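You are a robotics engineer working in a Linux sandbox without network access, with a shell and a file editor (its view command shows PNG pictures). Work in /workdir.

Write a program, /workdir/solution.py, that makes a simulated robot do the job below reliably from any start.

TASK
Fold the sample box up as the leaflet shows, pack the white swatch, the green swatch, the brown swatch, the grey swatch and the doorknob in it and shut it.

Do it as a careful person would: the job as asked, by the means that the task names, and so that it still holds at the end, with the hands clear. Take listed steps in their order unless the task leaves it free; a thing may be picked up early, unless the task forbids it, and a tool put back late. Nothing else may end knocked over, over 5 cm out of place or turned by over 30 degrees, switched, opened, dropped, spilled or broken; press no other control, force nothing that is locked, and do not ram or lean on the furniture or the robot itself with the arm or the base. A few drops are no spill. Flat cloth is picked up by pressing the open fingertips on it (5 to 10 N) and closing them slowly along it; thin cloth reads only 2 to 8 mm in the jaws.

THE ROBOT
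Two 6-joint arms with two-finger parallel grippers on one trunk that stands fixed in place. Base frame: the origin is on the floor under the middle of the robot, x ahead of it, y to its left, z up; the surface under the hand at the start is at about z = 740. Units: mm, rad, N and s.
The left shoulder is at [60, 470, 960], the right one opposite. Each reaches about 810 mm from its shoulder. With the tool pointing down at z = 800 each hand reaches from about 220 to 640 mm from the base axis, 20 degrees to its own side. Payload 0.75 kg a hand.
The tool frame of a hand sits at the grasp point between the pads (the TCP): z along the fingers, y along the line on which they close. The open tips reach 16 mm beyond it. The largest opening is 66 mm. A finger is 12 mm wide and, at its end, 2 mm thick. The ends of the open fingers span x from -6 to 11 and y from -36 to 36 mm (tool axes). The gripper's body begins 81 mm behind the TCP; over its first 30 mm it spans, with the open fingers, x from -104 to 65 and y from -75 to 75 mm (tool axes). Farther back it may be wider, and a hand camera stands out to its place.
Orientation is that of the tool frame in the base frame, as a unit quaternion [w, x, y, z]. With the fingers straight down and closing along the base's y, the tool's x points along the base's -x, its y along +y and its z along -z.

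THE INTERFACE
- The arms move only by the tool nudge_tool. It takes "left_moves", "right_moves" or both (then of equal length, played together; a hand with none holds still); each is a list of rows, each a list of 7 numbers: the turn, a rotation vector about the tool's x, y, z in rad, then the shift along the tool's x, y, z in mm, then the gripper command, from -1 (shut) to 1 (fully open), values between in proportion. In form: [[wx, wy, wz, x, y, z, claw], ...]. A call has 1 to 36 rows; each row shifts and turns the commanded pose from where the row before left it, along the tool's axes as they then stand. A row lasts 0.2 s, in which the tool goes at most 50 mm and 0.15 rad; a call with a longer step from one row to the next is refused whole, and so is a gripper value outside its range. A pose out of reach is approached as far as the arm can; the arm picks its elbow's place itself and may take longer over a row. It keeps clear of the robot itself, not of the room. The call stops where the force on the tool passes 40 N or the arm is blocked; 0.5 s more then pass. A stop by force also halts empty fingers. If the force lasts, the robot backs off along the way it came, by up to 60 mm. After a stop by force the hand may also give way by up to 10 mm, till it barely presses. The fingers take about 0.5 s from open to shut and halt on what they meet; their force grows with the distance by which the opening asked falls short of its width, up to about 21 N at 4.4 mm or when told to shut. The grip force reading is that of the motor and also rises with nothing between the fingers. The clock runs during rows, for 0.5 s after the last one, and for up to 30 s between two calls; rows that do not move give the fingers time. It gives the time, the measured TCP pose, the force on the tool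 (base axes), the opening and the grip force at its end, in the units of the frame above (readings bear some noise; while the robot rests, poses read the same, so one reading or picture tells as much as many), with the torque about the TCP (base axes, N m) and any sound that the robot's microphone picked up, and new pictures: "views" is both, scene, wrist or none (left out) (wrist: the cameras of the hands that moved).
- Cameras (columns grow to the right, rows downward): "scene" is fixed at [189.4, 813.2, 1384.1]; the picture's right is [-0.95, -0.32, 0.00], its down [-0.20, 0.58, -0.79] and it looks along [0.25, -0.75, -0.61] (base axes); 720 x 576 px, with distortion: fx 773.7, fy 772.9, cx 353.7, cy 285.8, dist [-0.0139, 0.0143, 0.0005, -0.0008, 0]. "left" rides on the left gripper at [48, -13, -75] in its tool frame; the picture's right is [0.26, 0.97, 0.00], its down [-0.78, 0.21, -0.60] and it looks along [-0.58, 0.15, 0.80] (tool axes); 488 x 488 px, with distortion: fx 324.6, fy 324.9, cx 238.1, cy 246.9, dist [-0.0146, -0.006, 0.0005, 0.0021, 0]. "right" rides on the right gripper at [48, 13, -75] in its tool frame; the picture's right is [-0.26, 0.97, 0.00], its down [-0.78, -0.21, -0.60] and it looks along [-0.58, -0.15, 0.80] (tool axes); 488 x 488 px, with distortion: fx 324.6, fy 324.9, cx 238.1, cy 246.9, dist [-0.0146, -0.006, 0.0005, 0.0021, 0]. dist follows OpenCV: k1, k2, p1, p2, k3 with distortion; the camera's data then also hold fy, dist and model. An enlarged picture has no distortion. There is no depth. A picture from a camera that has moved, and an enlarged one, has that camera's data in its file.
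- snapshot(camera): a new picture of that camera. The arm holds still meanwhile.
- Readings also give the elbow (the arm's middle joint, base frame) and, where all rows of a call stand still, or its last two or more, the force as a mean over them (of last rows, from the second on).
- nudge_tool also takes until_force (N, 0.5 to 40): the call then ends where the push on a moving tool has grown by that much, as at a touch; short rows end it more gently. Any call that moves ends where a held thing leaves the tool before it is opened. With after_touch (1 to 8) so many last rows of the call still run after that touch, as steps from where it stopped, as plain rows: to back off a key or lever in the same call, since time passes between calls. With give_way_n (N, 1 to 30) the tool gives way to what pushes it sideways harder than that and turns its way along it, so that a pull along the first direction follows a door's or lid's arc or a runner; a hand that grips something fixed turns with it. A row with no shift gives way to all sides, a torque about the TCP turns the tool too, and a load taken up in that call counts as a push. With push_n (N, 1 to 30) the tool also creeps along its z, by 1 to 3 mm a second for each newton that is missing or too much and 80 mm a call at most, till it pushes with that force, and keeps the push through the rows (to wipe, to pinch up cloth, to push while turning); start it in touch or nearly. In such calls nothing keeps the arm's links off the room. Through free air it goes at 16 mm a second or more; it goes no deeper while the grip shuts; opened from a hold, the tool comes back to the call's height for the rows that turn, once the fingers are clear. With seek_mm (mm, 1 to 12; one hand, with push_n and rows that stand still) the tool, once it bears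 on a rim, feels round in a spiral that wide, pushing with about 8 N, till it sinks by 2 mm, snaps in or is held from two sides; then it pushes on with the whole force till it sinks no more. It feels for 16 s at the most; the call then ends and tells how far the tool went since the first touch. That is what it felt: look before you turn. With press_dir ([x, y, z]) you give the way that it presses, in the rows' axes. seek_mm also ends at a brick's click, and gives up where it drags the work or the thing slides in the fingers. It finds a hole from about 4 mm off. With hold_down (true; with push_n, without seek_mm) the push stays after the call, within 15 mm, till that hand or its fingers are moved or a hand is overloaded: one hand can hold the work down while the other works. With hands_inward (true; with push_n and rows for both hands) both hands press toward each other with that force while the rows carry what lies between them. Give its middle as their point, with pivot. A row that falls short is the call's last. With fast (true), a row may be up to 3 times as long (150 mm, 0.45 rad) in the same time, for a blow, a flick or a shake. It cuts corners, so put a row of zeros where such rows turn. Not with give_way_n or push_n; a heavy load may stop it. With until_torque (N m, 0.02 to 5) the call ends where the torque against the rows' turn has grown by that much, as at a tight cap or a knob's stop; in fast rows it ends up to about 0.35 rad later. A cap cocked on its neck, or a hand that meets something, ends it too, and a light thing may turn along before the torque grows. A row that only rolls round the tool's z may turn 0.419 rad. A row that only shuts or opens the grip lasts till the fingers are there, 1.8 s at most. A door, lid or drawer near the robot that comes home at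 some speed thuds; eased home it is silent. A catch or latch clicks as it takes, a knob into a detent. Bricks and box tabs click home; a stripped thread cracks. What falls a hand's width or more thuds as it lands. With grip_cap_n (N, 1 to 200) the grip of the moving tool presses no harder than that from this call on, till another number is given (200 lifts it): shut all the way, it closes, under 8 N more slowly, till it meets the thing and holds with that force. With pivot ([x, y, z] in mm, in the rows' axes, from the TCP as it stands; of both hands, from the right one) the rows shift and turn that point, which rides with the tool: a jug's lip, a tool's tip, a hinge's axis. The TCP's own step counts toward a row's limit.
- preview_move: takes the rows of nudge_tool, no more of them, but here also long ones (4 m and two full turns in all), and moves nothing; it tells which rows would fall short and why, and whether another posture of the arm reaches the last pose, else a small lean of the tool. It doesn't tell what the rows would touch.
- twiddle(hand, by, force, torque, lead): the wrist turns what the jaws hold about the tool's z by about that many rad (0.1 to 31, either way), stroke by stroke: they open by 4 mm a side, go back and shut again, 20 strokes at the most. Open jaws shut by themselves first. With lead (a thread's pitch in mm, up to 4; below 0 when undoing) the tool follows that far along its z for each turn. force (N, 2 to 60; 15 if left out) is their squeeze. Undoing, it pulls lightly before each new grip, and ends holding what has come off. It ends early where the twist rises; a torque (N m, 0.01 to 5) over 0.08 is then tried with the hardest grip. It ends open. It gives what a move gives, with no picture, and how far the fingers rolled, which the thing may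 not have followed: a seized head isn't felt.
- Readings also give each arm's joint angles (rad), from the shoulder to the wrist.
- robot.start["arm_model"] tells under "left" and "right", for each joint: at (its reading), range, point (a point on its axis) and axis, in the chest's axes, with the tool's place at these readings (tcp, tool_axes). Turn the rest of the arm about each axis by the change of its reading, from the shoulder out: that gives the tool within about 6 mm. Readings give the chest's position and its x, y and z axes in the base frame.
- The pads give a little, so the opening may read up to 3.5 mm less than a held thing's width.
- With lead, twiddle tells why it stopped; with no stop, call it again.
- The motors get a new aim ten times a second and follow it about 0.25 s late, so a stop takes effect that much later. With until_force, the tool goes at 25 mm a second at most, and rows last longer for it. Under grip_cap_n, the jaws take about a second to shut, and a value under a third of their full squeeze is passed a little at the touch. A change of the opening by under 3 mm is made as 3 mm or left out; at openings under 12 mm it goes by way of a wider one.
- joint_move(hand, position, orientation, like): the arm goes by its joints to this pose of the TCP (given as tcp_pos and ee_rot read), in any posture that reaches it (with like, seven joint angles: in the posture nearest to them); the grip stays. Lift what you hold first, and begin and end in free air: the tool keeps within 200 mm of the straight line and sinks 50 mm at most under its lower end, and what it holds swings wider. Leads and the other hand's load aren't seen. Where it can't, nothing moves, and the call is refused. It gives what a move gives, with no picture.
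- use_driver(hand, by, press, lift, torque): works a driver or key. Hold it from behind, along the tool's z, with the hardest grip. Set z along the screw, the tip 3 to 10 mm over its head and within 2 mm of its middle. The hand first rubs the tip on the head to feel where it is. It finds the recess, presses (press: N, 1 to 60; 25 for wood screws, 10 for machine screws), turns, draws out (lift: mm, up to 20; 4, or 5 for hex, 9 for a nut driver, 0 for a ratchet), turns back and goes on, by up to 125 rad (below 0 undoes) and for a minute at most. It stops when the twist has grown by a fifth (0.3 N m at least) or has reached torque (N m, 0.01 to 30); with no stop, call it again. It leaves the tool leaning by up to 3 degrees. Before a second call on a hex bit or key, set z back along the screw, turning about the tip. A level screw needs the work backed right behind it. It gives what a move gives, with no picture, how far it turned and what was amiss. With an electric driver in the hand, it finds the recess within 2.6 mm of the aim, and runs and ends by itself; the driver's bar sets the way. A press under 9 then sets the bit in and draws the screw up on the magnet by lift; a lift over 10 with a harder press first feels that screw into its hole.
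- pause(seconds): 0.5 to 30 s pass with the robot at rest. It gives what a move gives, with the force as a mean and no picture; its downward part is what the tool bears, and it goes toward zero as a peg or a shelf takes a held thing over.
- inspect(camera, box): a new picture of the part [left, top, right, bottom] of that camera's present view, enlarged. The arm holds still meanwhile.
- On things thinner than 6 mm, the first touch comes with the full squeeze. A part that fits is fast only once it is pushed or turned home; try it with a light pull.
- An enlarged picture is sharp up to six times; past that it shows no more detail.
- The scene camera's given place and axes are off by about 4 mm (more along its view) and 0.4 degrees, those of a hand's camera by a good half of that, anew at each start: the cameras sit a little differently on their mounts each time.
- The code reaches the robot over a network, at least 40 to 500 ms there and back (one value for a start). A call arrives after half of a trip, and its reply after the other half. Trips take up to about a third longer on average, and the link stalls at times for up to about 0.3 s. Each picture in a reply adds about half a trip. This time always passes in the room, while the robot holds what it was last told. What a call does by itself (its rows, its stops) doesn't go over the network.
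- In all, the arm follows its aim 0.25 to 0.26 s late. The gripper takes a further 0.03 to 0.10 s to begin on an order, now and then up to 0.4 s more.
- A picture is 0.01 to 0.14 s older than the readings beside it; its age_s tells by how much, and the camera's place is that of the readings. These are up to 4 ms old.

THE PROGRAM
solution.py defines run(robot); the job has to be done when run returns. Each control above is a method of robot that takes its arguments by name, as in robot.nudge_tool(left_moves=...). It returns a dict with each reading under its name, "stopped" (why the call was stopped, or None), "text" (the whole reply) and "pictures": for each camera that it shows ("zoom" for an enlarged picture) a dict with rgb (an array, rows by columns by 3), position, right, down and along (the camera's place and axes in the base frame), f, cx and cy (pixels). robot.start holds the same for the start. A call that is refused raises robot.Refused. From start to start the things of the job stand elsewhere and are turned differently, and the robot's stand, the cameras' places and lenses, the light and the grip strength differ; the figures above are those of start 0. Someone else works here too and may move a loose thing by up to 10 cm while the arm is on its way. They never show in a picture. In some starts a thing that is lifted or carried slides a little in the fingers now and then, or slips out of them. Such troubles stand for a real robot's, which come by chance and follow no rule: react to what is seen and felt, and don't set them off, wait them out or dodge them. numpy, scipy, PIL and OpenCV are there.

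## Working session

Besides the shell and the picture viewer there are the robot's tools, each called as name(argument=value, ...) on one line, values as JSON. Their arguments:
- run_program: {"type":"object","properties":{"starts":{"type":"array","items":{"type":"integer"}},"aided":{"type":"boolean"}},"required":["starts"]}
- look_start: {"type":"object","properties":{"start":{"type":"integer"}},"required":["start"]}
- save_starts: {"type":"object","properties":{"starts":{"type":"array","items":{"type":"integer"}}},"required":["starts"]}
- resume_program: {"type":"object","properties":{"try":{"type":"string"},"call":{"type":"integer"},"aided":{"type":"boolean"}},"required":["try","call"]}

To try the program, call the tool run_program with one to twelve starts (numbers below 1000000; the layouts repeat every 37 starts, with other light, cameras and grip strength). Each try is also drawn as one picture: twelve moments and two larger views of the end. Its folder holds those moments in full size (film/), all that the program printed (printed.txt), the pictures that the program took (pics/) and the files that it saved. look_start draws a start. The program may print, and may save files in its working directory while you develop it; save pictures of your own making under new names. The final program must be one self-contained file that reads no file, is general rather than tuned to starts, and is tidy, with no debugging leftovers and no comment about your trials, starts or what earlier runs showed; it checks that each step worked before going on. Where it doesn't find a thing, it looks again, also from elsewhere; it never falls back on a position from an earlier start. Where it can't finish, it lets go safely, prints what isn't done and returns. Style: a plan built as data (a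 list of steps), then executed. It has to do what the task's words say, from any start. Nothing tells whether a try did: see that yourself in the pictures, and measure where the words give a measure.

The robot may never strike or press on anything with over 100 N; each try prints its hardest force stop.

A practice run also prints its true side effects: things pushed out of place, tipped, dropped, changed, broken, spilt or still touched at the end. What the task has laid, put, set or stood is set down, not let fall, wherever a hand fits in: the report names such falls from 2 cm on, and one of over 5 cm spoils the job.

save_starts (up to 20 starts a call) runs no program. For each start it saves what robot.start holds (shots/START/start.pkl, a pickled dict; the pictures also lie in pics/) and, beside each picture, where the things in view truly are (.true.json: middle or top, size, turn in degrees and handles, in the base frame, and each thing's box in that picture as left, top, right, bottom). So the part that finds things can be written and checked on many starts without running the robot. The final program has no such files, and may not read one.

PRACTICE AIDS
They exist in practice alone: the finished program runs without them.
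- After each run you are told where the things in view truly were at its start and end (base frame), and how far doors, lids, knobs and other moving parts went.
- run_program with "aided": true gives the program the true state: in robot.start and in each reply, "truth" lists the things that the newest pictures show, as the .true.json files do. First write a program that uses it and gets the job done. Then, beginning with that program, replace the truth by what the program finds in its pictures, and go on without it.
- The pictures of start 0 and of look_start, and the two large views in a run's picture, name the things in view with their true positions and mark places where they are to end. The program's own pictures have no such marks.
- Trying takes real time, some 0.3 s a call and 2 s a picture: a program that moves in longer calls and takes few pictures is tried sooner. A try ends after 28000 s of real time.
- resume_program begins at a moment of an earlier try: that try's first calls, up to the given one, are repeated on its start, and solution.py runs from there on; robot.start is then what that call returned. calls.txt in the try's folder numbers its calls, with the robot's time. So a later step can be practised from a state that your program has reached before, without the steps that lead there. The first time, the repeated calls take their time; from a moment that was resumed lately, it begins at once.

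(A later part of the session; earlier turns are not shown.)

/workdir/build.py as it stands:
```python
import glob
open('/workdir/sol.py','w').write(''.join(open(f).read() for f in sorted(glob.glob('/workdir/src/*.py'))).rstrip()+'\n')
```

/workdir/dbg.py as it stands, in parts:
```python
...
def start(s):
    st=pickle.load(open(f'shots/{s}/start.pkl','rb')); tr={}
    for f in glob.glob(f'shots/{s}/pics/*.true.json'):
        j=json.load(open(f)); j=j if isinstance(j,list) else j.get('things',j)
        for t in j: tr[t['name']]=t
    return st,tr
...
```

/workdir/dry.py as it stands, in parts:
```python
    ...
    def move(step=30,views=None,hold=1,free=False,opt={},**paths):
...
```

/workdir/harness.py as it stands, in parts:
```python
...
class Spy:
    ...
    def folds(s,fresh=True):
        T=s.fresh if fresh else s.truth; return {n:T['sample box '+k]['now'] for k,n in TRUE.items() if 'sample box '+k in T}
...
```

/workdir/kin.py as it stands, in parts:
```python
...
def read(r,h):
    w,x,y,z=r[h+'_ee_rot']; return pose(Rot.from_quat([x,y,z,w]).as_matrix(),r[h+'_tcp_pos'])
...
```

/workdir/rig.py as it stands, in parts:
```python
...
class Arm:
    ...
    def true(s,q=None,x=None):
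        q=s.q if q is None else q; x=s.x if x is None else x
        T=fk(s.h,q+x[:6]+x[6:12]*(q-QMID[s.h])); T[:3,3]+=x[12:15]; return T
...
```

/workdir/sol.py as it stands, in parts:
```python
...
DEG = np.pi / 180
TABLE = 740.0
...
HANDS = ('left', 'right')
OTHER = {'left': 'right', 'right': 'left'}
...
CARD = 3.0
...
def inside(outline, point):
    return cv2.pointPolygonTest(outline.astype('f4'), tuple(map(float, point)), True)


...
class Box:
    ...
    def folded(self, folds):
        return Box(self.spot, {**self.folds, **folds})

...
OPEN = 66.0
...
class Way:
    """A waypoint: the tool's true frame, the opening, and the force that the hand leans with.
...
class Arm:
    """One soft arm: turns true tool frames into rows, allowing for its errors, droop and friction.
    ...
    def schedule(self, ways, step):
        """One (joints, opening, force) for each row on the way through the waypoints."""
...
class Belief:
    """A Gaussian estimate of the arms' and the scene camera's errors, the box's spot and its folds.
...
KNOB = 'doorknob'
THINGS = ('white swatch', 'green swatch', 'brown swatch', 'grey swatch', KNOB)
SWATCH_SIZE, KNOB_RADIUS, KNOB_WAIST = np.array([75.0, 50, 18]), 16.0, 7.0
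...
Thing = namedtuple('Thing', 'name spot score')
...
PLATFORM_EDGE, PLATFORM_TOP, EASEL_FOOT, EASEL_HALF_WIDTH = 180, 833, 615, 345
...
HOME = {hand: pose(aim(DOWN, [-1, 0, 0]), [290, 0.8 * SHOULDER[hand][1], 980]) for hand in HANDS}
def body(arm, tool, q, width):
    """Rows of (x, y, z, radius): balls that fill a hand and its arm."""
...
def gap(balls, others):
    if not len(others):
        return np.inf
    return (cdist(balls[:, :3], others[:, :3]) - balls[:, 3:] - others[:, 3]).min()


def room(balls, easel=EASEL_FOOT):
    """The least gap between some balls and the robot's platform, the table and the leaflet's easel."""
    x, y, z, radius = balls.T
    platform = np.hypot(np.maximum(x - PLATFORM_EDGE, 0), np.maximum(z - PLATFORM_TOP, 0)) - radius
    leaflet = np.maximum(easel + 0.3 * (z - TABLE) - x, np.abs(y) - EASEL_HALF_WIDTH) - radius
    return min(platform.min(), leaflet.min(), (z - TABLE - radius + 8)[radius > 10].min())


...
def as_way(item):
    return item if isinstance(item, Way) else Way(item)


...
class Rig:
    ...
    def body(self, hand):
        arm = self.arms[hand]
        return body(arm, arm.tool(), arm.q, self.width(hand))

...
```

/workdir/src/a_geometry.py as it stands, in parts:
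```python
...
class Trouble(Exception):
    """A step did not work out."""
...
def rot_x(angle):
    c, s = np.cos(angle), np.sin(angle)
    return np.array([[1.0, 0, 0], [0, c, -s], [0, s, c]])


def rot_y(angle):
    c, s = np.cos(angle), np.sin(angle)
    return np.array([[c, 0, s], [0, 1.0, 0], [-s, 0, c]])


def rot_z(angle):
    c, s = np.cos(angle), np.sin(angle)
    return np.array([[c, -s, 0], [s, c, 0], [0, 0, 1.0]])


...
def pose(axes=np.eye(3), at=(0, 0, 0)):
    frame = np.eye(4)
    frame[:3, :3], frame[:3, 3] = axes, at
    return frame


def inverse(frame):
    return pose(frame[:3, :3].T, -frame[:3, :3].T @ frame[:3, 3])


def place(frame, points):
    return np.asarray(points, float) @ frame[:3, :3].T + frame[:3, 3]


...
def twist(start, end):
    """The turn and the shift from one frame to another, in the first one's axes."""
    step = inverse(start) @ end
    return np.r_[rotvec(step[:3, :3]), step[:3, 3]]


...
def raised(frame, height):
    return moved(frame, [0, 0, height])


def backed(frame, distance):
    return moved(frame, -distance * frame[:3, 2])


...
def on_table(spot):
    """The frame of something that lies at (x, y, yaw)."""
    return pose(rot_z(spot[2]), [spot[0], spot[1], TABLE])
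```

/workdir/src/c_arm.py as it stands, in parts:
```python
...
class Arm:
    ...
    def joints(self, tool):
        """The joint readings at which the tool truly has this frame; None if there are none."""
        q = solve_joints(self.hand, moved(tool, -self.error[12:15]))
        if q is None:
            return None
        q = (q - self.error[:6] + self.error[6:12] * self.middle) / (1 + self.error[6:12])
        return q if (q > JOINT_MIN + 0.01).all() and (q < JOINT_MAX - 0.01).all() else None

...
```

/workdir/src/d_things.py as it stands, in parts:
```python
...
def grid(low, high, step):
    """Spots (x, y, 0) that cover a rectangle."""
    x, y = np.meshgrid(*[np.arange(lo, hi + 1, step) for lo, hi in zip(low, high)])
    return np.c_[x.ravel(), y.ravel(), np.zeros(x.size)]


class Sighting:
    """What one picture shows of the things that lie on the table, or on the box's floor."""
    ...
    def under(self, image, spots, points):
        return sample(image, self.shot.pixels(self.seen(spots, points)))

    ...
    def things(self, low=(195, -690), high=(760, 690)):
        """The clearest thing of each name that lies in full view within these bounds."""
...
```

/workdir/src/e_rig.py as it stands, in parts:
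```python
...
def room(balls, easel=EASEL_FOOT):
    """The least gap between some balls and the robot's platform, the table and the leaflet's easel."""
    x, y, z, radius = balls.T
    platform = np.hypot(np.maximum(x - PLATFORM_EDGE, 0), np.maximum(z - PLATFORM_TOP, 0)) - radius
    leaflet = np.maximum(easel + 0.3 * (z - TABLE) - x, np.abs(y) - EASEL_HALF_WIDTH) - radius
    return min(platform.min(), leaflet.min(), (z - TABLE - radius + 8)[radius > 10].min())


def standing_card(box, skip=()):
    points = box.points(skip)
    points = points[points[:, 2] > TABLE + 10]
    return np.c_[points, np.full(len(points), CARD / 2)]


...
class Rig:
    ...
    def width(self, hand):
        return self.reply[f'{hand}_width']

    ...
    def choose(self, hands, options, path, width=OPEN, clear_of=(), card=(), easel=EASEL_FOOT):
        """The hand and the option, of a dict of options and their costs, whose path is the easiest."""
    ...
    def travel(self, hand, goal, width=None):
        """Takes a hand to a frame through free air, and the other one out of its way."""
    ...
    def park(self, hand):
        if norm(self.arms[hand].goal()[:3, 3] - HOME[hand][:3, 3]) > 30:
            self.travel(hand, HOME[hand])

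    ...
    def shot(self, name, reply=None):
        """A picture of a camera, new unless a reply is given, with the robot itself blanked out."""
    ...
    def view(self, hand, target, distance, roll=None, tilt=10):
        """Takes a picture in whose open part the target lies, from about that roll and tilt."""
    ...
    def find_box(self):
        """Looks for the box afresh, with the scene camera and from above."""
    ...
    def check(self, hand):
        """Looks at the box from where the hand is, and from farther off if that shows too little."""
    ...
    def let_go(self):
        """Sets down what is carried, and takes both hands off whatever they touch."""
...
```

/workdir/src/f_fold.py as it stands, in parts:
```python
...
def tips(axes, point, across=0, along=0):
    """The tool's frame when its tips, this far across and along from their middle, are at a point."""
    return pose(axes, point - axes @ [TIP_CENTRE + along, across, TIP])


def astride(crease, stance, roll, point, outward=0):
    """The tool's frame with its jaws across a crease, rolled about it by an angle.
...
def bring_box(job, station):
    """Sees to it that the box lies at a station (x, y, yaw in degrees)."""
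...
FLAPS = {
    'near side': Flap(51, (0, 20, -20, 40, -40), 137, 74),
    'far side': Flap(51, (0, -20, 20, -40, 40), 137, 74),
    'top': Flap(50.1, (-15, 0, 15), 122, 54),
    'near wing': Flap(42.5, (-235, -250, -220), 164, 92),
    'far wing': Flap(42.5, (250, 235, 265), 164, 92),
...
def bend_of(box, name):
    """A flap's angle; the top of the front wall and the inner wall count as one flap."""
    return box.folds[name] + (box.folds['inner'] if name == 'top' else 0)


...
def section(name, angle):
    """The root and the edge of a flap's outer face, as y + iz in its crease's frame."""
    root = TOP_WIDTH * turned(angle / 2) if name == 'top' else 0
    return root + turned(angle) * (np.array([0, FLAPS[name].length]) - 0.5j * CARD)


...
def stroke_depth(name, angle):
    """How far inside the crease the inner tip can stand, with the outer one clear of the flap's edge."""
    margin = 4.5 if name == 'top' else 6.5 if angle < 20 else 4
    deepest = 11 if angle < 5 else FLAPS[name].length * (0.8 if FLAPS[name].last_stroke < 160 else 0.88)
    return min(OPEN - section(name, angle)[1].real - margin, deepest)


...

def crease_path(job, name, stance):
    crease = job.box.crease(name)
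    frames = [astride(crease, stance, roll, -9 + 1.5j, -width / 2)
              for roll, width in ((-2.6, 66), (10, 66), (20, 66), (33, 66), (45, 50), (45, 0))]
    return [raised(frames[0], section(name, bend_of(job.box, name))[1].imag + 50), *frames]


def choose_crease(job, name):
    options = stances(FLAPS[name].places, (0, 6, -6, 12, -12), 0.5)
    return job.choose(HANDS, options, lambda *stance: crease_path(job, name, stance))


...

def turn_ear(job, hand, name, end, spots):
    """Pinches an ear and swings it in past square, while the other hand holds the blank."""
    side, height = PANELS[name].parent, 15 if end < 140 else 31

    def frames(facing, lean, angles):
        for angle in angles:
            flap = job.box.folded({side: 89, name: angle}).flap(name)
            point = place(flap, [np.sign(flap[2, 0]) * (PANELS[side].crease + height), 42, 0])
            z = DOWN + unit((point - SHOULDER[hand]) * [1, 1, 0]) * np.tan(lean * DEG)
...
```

```bash
cd /workdir && rm src/g_steps.py && cat > src/h_pack.py <<'E'


# ---------------------------------------------------------------------------- carrying the things

SEARCH_SPOTS = [(x, side * y) for x, y in ((300, 400), (390, 370), (480, 400), (560, 320), (250, 300), (450, 240),
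                                            (330, 530), (500, 520), (650, 330), (330, 180), (580, 180))
                for side in (1, -1)]
TABLE_SPOTS = grid((220, -680), (640, 680), 10)
BLANK_AREA = np.array([(side * u, v, 0) for u, v in ((175, 160), (115, 215), (160, -315), (100, -372))
                       for side in (-1, 1)])
FRONT_AREA = np.array([(-90, 290, 0), (90, 290, 0)])
SLOTS = dict(zip(THINGS, [(46, 30, 0), (-46, 30, 0), (-52, -41, 90), (52, -41, 90), (0, -45, 0)]))
GRIP_WIDTHS = {name: (25, 36) if name == KNOB else (44, 54) for name in THINGS}


def bulk(name, spot, fingers=False):
    """Balls that fill a thing, and if asked for also the room that fingers need beside it."""
    if name == KNOB:
        balls = [(0, 0, 9, KNOB_RADIUS + 18 * fingers)]
    else:
        balls = [(x, y, 9, 9) for x in (-30, -10, 10, 30) for y in (-17, 0, 17)]
        balls += [(0, y, 9, 14) for y in (-36, 36) if fingers]
    balls = np.array(balls, float)
    return np.c_[place(on_table(spot), balls[:, :3]), balls[:, 3]]


def grasp_at(spot, in_box, lean, roll=0, turn=0):
    """The tool's frame round a thing: leaning along it, and for want of reach rolled or turned a little."""
    axes = rot_z(turn * DEG) @ rot_y(lean * DEG) @ rot_x(roll * DEG) @ np.diag([-1, 1, -1])
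    height = 3.5 + CARD * in_box + 5 * abs(np.sin(lean * DEG)) + OPEN / 2 * abs(np.sin(roll * DEG))
    return on_table(spot) @ tips(axes, [0, 0, height])


class Job(Rig):
    """The rig, with what is known of the things and of where the table is bare."""

    def __init__(self, robot):
        super().__init__(robot)
        self.things, self.lost_at = {}, []
        self.bare = np.zeros(len(TABLE_SPOTS), bool)

    def others(self, name, fingers=False):
        balls = [bulk(thing.name, thing.spot, fingers) for thing in self.things.values() if thing.name != name]
        return np.vstack([np.zeros((0, 4)), *balls])

    def notice(self, shot):
        """Takes in what a picture shows of the table and of the things that are not yet located."""
        sighting = Sighting(self.belief, shot)
        self.bare |= sighting.under(sighting.cardness, TABLE_SPOTS, np.zeros((1, 3)))[:, 0] < -0.4
        found = sighting.things()
        if self.box.folds['front'] > 80:
            found.update(Sighting(self.belief, shot, True).things(self.box.spot[:2] - 90, self.box.spot[:2] + 90))
        for name, thing in found.items():
            known = self.things.get(name)
            alone = gap(bulk(name, thing.spot), self.others(name)) > -8
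            if alone and (not known or thing.score > known.score and not known.in_box):
                self.things[name] = thing

    def view_table(self, x, y, distance):
        hand = 'left' if y > self.box.spot[1] else 'right'
        with suppress(Trouble):
            self.notice(self.view(hand, np.array([x, y, TABLE]), distance, 0))

    def locate(self, *names):
        """Looks for things: where they were lost, where the scene camera shows them, then all over."""
        def missing():
            return [name for name in names if name not in self.things]

        while missing() and self.lost_at:
            self.view_table(*self.lost_at.pop(), 340)
        if missing():
            for hand in HANDS:
                self.park(hand)
            for name, hint in Sighting(self.belief, self.shot('scene')).things().items():
                if name in missing():
                    self.view_table(*hint.spot[:2], 300)
        for x, y in [self.box.spot[:2] + [0, side] for side in (40, -40) if self.box.folds['front'] > 80] + SEARCH_SPOTS:
            if missing():
                self.view_table(x, y, 360)
        if missing():
            raise Trouble(f'the {missing()[0]} is nowhere to be seen')

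    def confirm(self, hand, name, spot, in_box):
        """Looks from where the hand is whether a thing lies at a spot."""
        thing = Sighting(self.belief, self.shot(hand), in_box).confirm(name, spot)
        if not thing:
            self.things.pop(name, None)
            self.lost_at = [spot[:2]]
            raise Trouble(f'the {name} is not where it was')
        self.things[name] = thing


def choose_carry(job, name, goals, into_box):
    """The hand, the grasp (turn of the thing's frame, lean, roll, turn) and the goal that are easiest."""
    spot, plans = job.things[name].spot, []
    around = np.vstack([standing_card(job.box), job.others(name)])
    easel = max(EASEL_FOOT, spot[0] + 45)
    spins = np.arange(0, 360, 20) if name == KNOB else (0, 180)
    slants = [(0, 0)] if name == KNOB else itertools.product((0, 10, -10), (0, 15, -15))
    grasps = {(spin, roll, turn): 1.2 * abs(roll) + 0.5 * abs(turn) for roll, turn in slants for spin in spins}
    for hand, lean in itertools.product(HANDS, (0, 10, -10, 20, -20, 30, -30, 38, -38, 45, -45)):
        def pick(spin, roll, turn):
            tool = grasp_at(spot + [0, 0, spin * DEG], False, lean, roll, turn)
            return [backed(tool, 55), tool, raised(tool, 35)]

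        def put(*goal):
            tool = grasp_at(goal, into_box, lean)
            return [raised(tool, 68 if into_box else 35), tool]

        if not plans or 0.15 * abs(lean) < min(plans)[0]:
            with suppress(Trouble):
                first = job.choose([hand], grasps, pick, OPEN, card=around, easel=easel)
                last = job.choose([hand], goals, put, GRIP_WIDTHS[name][1], card=around)
                spin, roll, turn = first.option
                plans.append((first.cost + last.cost + 0.15 * abs(lean), hand, (spin, lean, roll, turn), last.option))
    if not plans:
        raise Trouble(f'there is no way to carry the {name}')
    return min(plans)[1:]


def carry(job, name, hand, grasp, goal, into_box):
    """Picks a thing up, carries it low and sets it down at a spot."""
    spin, lean, roll, turn = grasp
    least, most = GRIP_WIDTHS[name]

    def around():
        return grasp_at(job.things[name].spot + [0, 0, spin * DEG], False, lean, roll, turn)

    def still_held():
        if not least < job.width(hand) < most:
            raise Trouble(f'the {name} is not in the hand')

    job.travel(hand, backed(around(), 125 if job.arms[hand].joints(backed(around(), 125)) is not None else 55), OPEN)
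    job.confirm(hand, name, job.things[name].spot, False)
    job.move(hand, backed(around(), 55), step=20, free=True)
    job.confirm(hand, name, job.things[name].spot, False)
    tool = around()
    job.lost_at = [job.things.pop(name).spot[:2]]
    job.move(hand, backed(tool, 28), tool, step=12, free=True)
    job.move(hand, Way(width=0, rows=3), hold=3)
    still_held()
    job.carrier, job.carried_from = hand, tool
    along, _, _ = twist(tool, job.arms[hand].tool())[3:]
    rise = job.arms[hand].tool()[2, 3] - tool[2, 3] + OPEN / 2 * abs(np.sin(roll * DEG))
    down = raised(grasp_at(goal, into_box, lean) @ pose(at=[along, 0, 0]), rise + along * np.sin(lean * DEG))
    try:
        job.move(hand, raised(tool, 35), step=12)
        still_held()
        job.travel(hand, raised(down, 68 if into_box else 35))
        still_held()
        job.move(hand, raised(down, 10), step=12, free=True)
        job.move(hand, raised(down, -2), step=4)
        still_held()
    finally:
        job.lost_at.append(job.arms[hand].tool()[:2, 3])
    job.carrier, width = None, job.width(hand) + 9
    job.move(hand, Way(width=width, rows=3))
    job.move(hand, Way(raised(down, 25), step=10), raised(down, 70))
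    above = backed(raised(down, 30), 95)
    job.travel(hand, above if job.arms[hand].joints(above) is not None else raised(down, 70), OPEN)
    job.confirm(hand, name, np.array(goal), into_box)
    job.lost_at = []


def work_area(job):
    """The outline of the part of the table that the blank and the fingers sweep while it is folded."""
    points = [place(job.box.frame, BLANK_AREA), place(on_table(np.multiply(AT_FRONT, [1, 1, DEG])), FRONT_AREA)]
    points += [place(on_table(np.multiply(station, [1, 1, DEG])), BLANK_AREA) for station in STATIONS]
    return cv2.convexHull(np.vstack(points)[:, :2].astype('f4'))[:, 0]


def apart_from(area, name, spot):
    return -max(inside(area, ball[:2]) + ball[3] for ball in bulk(name, spot))


def parking_spots(job, name):
    """Spots on the bare table beside the work area, with what each costs."""
    area, others, side = work_area(job), job.others(name, True), np.sign(job.things[name].spot[1])
    bare, spots = job.bare | (cdist(TABLE_SPOTS, others[:, :3] * [1, 1, 0]).min(1, initial=99) < 15), {}
    unsure = TABLE_SPOTS[~bare & (TABLE_SPOTS[:, 1] * side > 300)]
    for x, y, _ in grid((270, 340), (570, 620), 15):
        for yaw in (0,) if name == KNOB else np.arange(0, 180, 45) * DEG:
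            spot = (x, side * y, yaw)
            if inside(area, spot[:2]) < -20 and apart_from(area, name, spot) > 14:
                free = gap(bulk(name, spot, True), others)
                if free > 0 and gap(bulk(name, spot), np.c_[unsure + [0, 0, TABLE + 9], 0 * unsure[:, 0]]) > 8:
                    for spin in np.arange(0, 360, 45 if name == KNOB else 180) * DEG:
                        spots[x, side * y, yaw + spin] = 0.02 * abs(x - 400) + 0.03 * y + 0.2 * max(25 - free, 0)
    return dict(sorted(spots.items(), key=lambda entry: entry[1])[:300])


def set_aside(job, name):
    """Carries a thing to a free spot beside the work area."""
    side = np.sign(job.things[name].spot[1])
    for x in (330, 430, 530, None):
        spots = parking_spots(job, name)
        if len(spots) > 100 or x is None:
            break
        job.view_table(x, side * 470, 380)
    carry(job, name, *choose_carry(job, name, spots, False), False)


def make_way(job, name):
    job.locate(*THINGS)
    if apart_from(work_area(job), name, job.things[name].spot) < 6:
        set_aside(job, name)


def places_in_box(job, name):
    """Free spots on the box's floor, with what each costs; the thing's own slot costs least."""
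    box, others, spots = job.box, job.others(name), {}
    spare = [(u, v, yaw) for u, v, _ in grid((-78, -60), (78, 60), 12) for yaw in (0, 90)]
    for u, v, yaw in [SLOTS[name]] + spare:
        spot = np.r_[place(box.frame, [u, v, 0])[:2], box.spot[2] + yaw * DEG]
        reach = np.abs(place(inverse(box.frame), bulk(name, spot)[:, :3]) + [0, 2, 0])[:, :2].max(0)
        if (reach + (KNOB_RADIUS if name == KNOB else 9) < [100, 81]).all() and gap(bulk(name, spot), others) > 2:
            for spin in np.arange(0, 360, 30 if name == KNOB else 180) * DEG:
                spots[(*spot[:2], spot[2] + spin)] = 0 if (u, v, yaw) == SLOTS[name] else 40
    return spots


def pack(job, name):
    """Lays a thing on the box's floor, by way of a nearer spot if one grasp cannot do it."""
    job.locate(name)
    if job.things[name].in_box:
        return
    try:
        plan = choose_carry(job, name, places_in_box(job, name), True)
    except Trouble:
        set_aside(job, name)
        plan = choose_carry(job, name, places_in_box(job, name), True)
    carry(job, name, *plan, True)
    job.check(plan[0])
E
{ cat /tmp/g_steps.py; cat <<'E'


# ---------------------------------------------------------------------------- the plan

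# Stations (x, y, yaw in degrees) to which the box is slid, so that each fold is within easy reach.
AT_NEAR_SIDE, AT_FAR_SIDE, AT_BACK, AT_FRONT = (425, 52, 0), (395, 70, 10), (400, -13, 0), (400, 80, 0)
AT_NEAR_WING, AT_FAR_WING = (437, 40, 0), (405, 40, 0)
STATIONS = (AT_NEAR_SIDE, AT_FAR_SIDE, AT_BACK, AT_FRONT, AT_NEAR_WING, AT_FAR_WING)
ON_LID, ON_FRONT = [(0, -200), (0, -240), (-40, -200)], [(0, 170), (0, 115), (-40, 170)]
ATTEMPTS = 5

Step = namedtuple('Step', 'title action arguments station done', defaults=((), None, None))

PLAN = [
    Step('find the blank and gauge the arms', gauge),
    *[Step(f'see that the {name} is out of the way', make_way, (name,)) for name in THINGS],
    Step('raise the first side wall', first_side),
    Step('raise the near side wall', crease_flap, ('near side',), AT_NEAR_SIDE, creased),
    Step('raise the far side wall', crease_flap, ('far side',), AT_FAR_SIDE, creased),
    Step('turn in the far front ear', turn_ear, ('far front ear', 'left', 132, ON_LID), AT_FAR_SIDE),
    Step('turn in the near front ear', turn_ear, ('near front ear', 'left', 132, ON_LID), AT_FAR_SIDE),
    Step('turn in the far back ear', turn_ear, ('far back ear', 'right', 155, ON_FRONT), AT_BACK),
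    Step('turn in the near back ear', turn_ear, ('near back ear', 'right', 155, ON_FRONT), AT_BACK),
    Step('crease the top of the front wall', crease_flap, ('top',), AT_FRONT, creased),
    Step('raise the front wall and lock it over the ears', roll_front, ('left',), AT_FRONT),
    Step('fold in the far wing', crease_flap, ('far wing',), AT_FAR_WING, creased),
    Step('fold in the near wing', crease_flap, ('near wing',), AT_NEAR_WING, creased),
    Step('fold in the tuck flap', crease_flap, ('tuck',), AT_NEAR_WING, creased),
    Step('raise the back wall and the lid', raise_back, ('right',), AT_BACK),
    *[Step(f'pack the {name}', pack, (name,), AT_BACK) for name in THINGS],
    Step('shut the lid', shut_lid, ('right',), AT_BACK),
]


def carry_out(job, step):
    """Does a step, and tells whether it worked; after trouble it lets go, looks again and repeats it."""
    for attempt in range(ATTEMPTS):
        try:
            if attempt and job.belief.gauged:
                job.find_box()
            if step.done and step.done(job, step.arguments[0]):
                return True
            if step.station:
                bring_box(job, step.station)
            step.action(job, *step.arguments)
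            return True
        except (Trouble, job.robot.Refused) as trouble:
            print(f'Trying to {step.title}: {trouble}.')
            with suppress(Trouble, job.robot.Refused):
                job.let_go()
    return False


def run(robot):
    job = Job(robot)
    left_over = list(itertools.dropwhile(lambda step: carry_out(job, step), PLAN))
    for hand in HANDS:
        with suppress(Trouble, robot.Refused):
            job.park(hand)
    if left_over:
        print('Not done:', '; '.join(step.title for step in left_over))
    else:
        print('The box is folded, packed and shut.')
E
} > src/z_plan.py
sed -i 's/^def turn_ear(job, hand, name, end, spots):/def turn_ear(job, name, hand, end, spots):/' src/f_fold.py
python3 build.py && python3 -c "import sol" && cat dry.py | cut -c1-200
```

```text
"""dry run of a step on a pickled Job with a perfect fake robot (reach check)"""
from dev4 import *
def dry(pk,box=None,ang={}):
    g=pickle.load(open(pk,'rb'))
    if box is not None: g.boxes[-1]=np.array(box,float)
    g.ang.update(ang); g.r={'left_width':66,'right_width':66,'stopped':None}
    def move(step=30,views=None,hold=1,free=False,opt={},**paths):
        for h,p in paths.items():
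            a=g.arm[h]
            for w in (p if isinstance(p,list) else [p]):
                T=w.T if isinstance(w,W) else w
                if T is not None:
                    A=a.goal()
                    for t in np.linspace(0,1,6)[1:]: a.at=a.motor(lerp(A,T,t),a.at)
                    a.q=a.at.copy()
    g.move=move; g.sync=lambda:None; g.rep=lambda *a,**k:None; g.take=lambda r:None
    class R:
        def pause(s,**k): pass
    g.robot=R(); return g
```

```bash
cd /workdir && cat > dry2.py <<'E'
"""kinematic dry run of the whole plan with a perfect robot"""
import sys,time,traceback
from dbg import *
import sol
class Robot:
    class Refused(Exception): pass
    def __init__(s,st): s.start=st
class Dry(Job):
    def __init__(s,n,verbose):
        st,tr=start(n); super().__init__(Robot(st)); s.v=verbose; s.t=0; s.fake=2; s.worst={}
        b=tr['sample box']; s.belief.mean[Belief.SPOT]=*b['centre'][:2],(b['yaw']%360-180)*DEG; s.belief.gauged=True
        rs=np.random.RandomState(n)
        for a in s.arms.values():
            a.error[:6]=rs.randn(6)*Arm.SPREAD[:6]*.8; a.q=a.target=a.joints(HOME[a.hand])
        s.true={k:Thing(k,np.r_[tr[k]['centre'][:2],tr[k]['yaw']*DEG] if k in tr else np.array([330,-400,0.]),1,False) for k in THINGS}
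        y=b['centre'][1]; s.bare=(TABLE_SPOTS[:,1]<y+600)&(TABLE_SPOTS[:,1]>y-705)&(TABLE_SPOTS[:,0]>b['centre'][0]-200)
    def width(s,h): w=s.arms[h].width; return w if w>0 else s.fake
    def wait(s,t): s.t+=t
    def move(s,hand,*ways,step=30,hold=1,free=False,grip=200):
        a=s.arms[hand]; plan=a.schedule([as_way(w) for w in ways],step); s.t+=.2*(len(plan)+hold)+.8; ob=s.body(OTHER[hand])
        for q,w,f in plan[::2]+plan[-1:]:
            B=body(a,a.tool(q),q,max(w,0))
            for k,g in (('room',room(B,700)),('arm',gap(B,ob)),('thing',gap(B,s.others(s.cur)))): s.worst[k]=min(s.worst.get(k,99),g)
        a.q=a.target=plan[-1][0]; a.width,a.force=plan[-1][1:]
    def shot(s,n): return None
    def look(s,h): return True
    def find_box(s): [s.park(h) for h in HANDS]
    def locate(s,*n): s.things.update({k:s.true[k] for k in n if k not in s.things})
    def notice(s,sh): pass
    def confirm(s,hand,name,spot,in_box): s.true[name]=s.things[name]=Thing(name,np.array(spot),1,in_box)
    def choose(s,*a,**k):
        c=super().choose(*a,**k)
        if s.v and s.cur is None: s.notes.append('%s%s c%.0f'%(c.hand[0],tuple(x if isinstance(x,str) else round(float(x)) for x in c.option),c.cost))
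        return c
cc=sol.choose_carry
def choose_carry(job,name,goals,into):
    r=cc(job,name,goals,into); job.notes.append('%s %s -> %s'%(r[0][0],tuple(int(x) for x in r[1]),(np.array(r[2])*[1,1,1/DEG]).round())); return r
sol.choose_carry=choose_carry
def dry(n,verbose,upto=99):
    j=Dry(n,verbose); t0=time.time()
    for st in PLAN[1:upto]:
        j.worst={}; j.notes=[]; j.cur=None; j.fake=2; t=j.t; c0=time.time()
        try:
            if st.done and st.done(j,st.arguments[0]): continue
            if st.station: bring_box(j,st.station)
            if st.action in (make_way,pack): j.cur=st.arguments[0]; j.fake=30 if j.cur==KNOB else 49
            st.action(j,*st.arguments)
        except Trouble as e:
            print(n,'FAIL',st.title,e,[f.name for f in traceback.extract_tb(e.__traceback__)][1:],j.notes); 
            if st.action not in (make_way,pack): return
        w=j.worst; bad=w and (w['room']<-9 or w['arm']<5 or w['thing']<0)
        if (verbose and j.t>t) or bad: print(n,st.title[:28],'%.0fs cpu%.1f'%(j.t-t,time.time()-c0),{k:round(v) for k,v in w.items() if v<20},'; '.join(j.notes))
    print(n,'total %.0f s, cpu %.0f'%(j.t,time.time()-t0))
if __name__=='__main__':
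    v=sys.argv[1]=='v'
    for n in sys.argv[3:]: dry(int(n),v,int(sys.argv[2]))
E
python3 dry2.py v 99 0
```

```text
0 see that the white swatch is 29s cpu0.4 {} l (180, 20, 0, 0) -> [405. 460.  45.]
0 see that the green swatch is 27s cpu0.4 {} l (0, 10, 0, 0) -> [300. 415.   0.]
0 see that the grey swatch is  23s cpu0.3 {} r (0, 0, 0, 0) -> [ 375. -430.    0.]
0 FAIL raise the first side wall the left arm cannot follow its path ['first_side', 'crease_flap', 'stroke', 'move', 'schedule'] ['l(40, 0, -1) c36', 'l(40, 0, -1) c36']
```

```bash
cd /workdir && cat > ed.py <<'E'
def sub(f,a,b,n=1):
    f='/workdir/src/'+f; s=open(f).read(); assert a in s,(f,a); open(f,'w').write(s.replace(a,b,n))
def cut(f,a,b,new):
    f='/workdir/src/'+f; s=open(f).read(); i=s.index(a); j=s.index(b,i) if b else len(s); open(f,'w').write(s[:i]+new+s[j:])
E
python3 - <<'E'
from ed import *
sub('e_rig.py','[radius > 10]','[radius > 20]')
cut('f_fold.py','def crease_path','def choose_crease','''def crease_path(job, name, stance):
    """Where the hand waits above a flap, and the extremes of its strokes."""
    crease, angle, deepest = job.box.crease(name), bend_of(job.box, name), stroke_depth(name, FLAPS[name].goal - 15)
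    frames = [astride(crease, stance, roll, 1.5j - depth, -width / 2) for roll, depth, width in
              ((-2.6, stroke_depth(name, angle), 66), (20, 9, 66), (45, 9, 50), (45, deepest, 45), (45, deepest, 10))]
    return [raised(frames[0], section(name, angle)[1].imag + 50), *frames]


''')
E
python3 build.py; python3 dry2.py v 99 0
```

```text
0 see that the white swatch is 29s cpu0.3 {} l (180, 20, 0, 0) -> [405. 460.  45.]
0 see that the green swatch is 27s cpu0.4 {} l (0, 10, 0, 0) -> [300. 415.   0.]
0 see that the grey swatch is  23s cpu0.3 {} r (0, 0, 0, 0) -> [ 375. -430.    0.]
0 raise the first side wall 94s cpu0.2 {} l(40, 12, -1) c14; l(40, 12, -1) c14
0 raise the far side wall 108s cpu0.1 {} l('near side', 0, 0, 1) c0; l(-40, 0, -1) c5
0 turn in the far front ear 34s cpu0.1 {} l(1, 0) c0; r(0, 10, -40, 0) c1
0 turn in the near front ear 34s cpu0.1 {'room': 19} l(1, 0) c1; r(0, 10, -40, 0) c1
0 turn in the far back ear 53s cpu0.1 {} l('near side', 0, 0, 1) c0; r(1, 0) c6; l(0, 10, -40, 0) c1
0 turn in the near back ear 36s cpu0.1 {} r(-1, 0) c0; l(0, 10, -20, 0) c1
0 crease the top of the front  110s cpu0.1 {} l('near side', 0, 0, 1) c0; l(-15, 0, 1) c0
0 raise the front wall and loc 110s cpu0.3 {} l(-1,) c0; l(-1,) c0; r(25, 35, 30, -1) c32; r(6, -35, -20, 1) c3; r(3, 40, 40, 150) c10
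0 fold in the far wing 110s cpu0.1 {} l('near side', 0, 0, 1) c0; r(250, 0, 1) c0
0 fold in the near wing 107s cpu0.1 {} l('near side', 0, 0, 1) c0; r(-250, 0, 1) c2
0 fold in the tuck flap 72s cpu0.1 {} r(15, 0, 1) c1
0 raise the back wall and the  51s cpu0.1 {} l('near side', 0, 0, 1) c0; l(1,) c0; r(1, 45) c4
0 pack the white swatch 29s cpu0.4 {} l (180, -10, 0, 0) -> [446.  17.   0.]
0 pack the green swatch 26s cpu0.3 {} l (0, 0, 0, 0) -> [354.  17.   0.]
0 pack the brown swatch 31s cpu0.2 {} l (0, -20, 0, 0) -> [348. -54. 270.]
0 pack the grey swatch 31s cpu0.2 {} r (0, 0, 0, 0) -> [452. -54. 270.]
0 pack the doorknob 27s cpu0.1 {'thing': 17} r (0, 0, 0, 0) -> [400. -58.   0.]
0 shut the lid 82s cpu0.2 {'arm': 6} l(1,) c0; r(-1,) c1; l(-1,) c17
0 total 1224 s, cpu 4
```

```bash
cd /workdir && ls && wc -l src/*.py && cat build.py harness.py
```

```text
__pycache__
boxm.py
build.py
cal1.pkl
cal1.py
cal2.pkl
cal2.py
cal3.py
cal4.py
cal5.py
dbg.py
dev.py
dev2.py
dev3.py
dev4.py
dev5.py
dry.py
dry2.py
ed.py
fr.py
fr2.py
fr3.py
fr4.py
fr5.py
fv.py
geo.py
harness.py
kin.py
lay.py
lay2.py
mont.py
pics
plat.py
rec
rect.py
rig.py
rig0.py
runs
shots
sol.py
solution.py
src
start0
t1.py
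t10.py
t11.py
t12.py
t13.py
t14.py
t15.py
t2.py
t3.py
t4.py
t5.py
t6.py
t7.py
t8.py
t9.py
top.py
vis.py
  123 src/a_geometry.py
  105 src/b_box.py
  213 src/c_arm.py
  277 src/d_sight.py
  127 src/d_things.py
  329 src/e_rig.py
  427 src/f_fold.py
  136 src/g_lid.py
  233 src/h_pack.py
   94 src/z_plan.py
 2064 total
import glob
open('/workdir/sol.py','w').write(''.join(open(f).read() for f in sorted(glob.glob('/workdir/src/*.py'))).rstrip()+'\n')
"""dev hooks round sol.py: logging against truth, recording, resume"""
import sol,pickle,copy,time,os,glob
from sol import *
np.set_printoptions(precision=1,suppress=True,linewidth=200)
TRUE={'right side':'near side','left side':'far side','right front ear':'near front ear','left front ear':'far front ear','right back ear':'near back ear','left back ear':'far back ear','front wall':'front','wall top':'top','inner wall':'inner','back wall':'back','lid':'lid','right lid wing':'near wing','left lid wing':'far wing','lid flap':'tuck'}
SH={'near side':'nS','far side':'fS','near front ear':'nFE','far front ear':'fFE','near back ear':'nBE','far back ear':'fBE','front':'F','top':'T','inner':'I','back':'B','lid':'L','near wing':'nW','far wing':'fW','tuck':'LF'}
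class Spy:
    def __init__(s,robot): s.robot,s.start,s.Refused,s.truth,s.fresh,s.calls,s.clock=robot,robot.start,robot.Refused,{},{},0,robot.start['clock']; s.note(robot.start)
    def note(s,r):
        s.fresh={t['name']:t for t in r.get('truth',[])}; s.truth.update(s.fresh); s.last=r; s.clock=r.get('clock',s.clock)
        for l in r['text'].split('\n'):
            if l.startswith('heard') or l.startswith('stopped in'): log('   !',l[:90])
    def __getattr__(s,n):
        def call(**k):
            r=getattr(s.robot,n)(**k); s.calls+=1; s.note(r); return r
        return call
    def spot(s):
        b=s.truth.get('sample box'); return None if b is None else np.array([*b['centre'][:2],(b['yaw']%360-180)*DEG])
    def folds(s,fresh=True):
        T=s.fresh if fresh else s.truth; return {n:T['sample box '+k]['now'] for k,n in TRUE.items() if 'sample box '+k in T}
    def brief(s):
        b=s.spot(); return '' if b is None else 'box(%.0f,%.0f,%.0f,t%s) '%(b[0],b[1],b[2]/DEG,s.truth['sample box']['tilt'])+' '.join('%s=%.0f'%(SH[n],a) for n,a in s.folds().items() if abs(a)>1.5)
LOG=[]; SPY=[None]; REC=[]
def log(*a):
    LOG.append(' '.join(str(x) for x in a))
    with open('log.txt','a') as f: f.write(LOG[-1]+'\n')
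def lean_shot(sh):
    c=copy.copy(sh); c.rgb=np.clip(sh.rgb,0,255).astype('u1'); c.redness=np.isnan(sh.redness); return c
def fat_shot(c):
    sh=copy.copy(c); sh.rgb=c.rgb.astype('f4'); soft=cv2.GaussianBlur(sh.rgb,(0,0),.8); sh.redness=(soft[...,0]-soft[...,1])/(soft.sum(-1)+20); sh.redness[c.redness]=np.nan; return sh
def record(kind,belief,shot,extra=None):
    os.makedirs('rec',exist_ok=True); spy=SPY[0]
    pickle.dump(dict(kind=kind,belief=belief,shot=lean_shot(shot),truth=dict(spy.truth),fresh=list(spy.fresh),extra=extra,call=spy.calls),open('rec/%03d.pkl'%len(REC),'wb')); REC.append(kind); return len(REC)-1
see0,fit0=Belief.see,Belief.fit; FITS=[]
def fit(s,*a): FITS.append(fit0(s,*a)); return FITS[-1]
def see(s,shot,guesses=(),search=None):
    spy=SPY[0]
    if spy is None: return see0(s,shot,guesses,search)
    k=record('see',copy.deepcopy(s),shot,(guesses,search)); FITS.clear(); ok=see0(s,shot,guesses,search); f=max(FITS,key=lambda f:f.cover); b=s.box(); t=spy.spot()
    bad=' '.join('%s %.0f/%.0f~%.0f'%(SH[n],b.folds[n],a,s.spread(s.FOLD[n])) for n,a in spy.folds().items() if abs(a-b.folds[n])>2.5)
    log('    see#%d %s %s n%d a%.2f'%(k,shot.name[0],'ok' if ok else 'NO',f.matched,f.agreement),'' if t is None else (b.spot-t)*[1,1,1/DEG],bad); return ok
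Belief.see,Belief.fit=see,fit
def begin(robot):
    SPY[0]=Spy(robot); return SPY[0]
```

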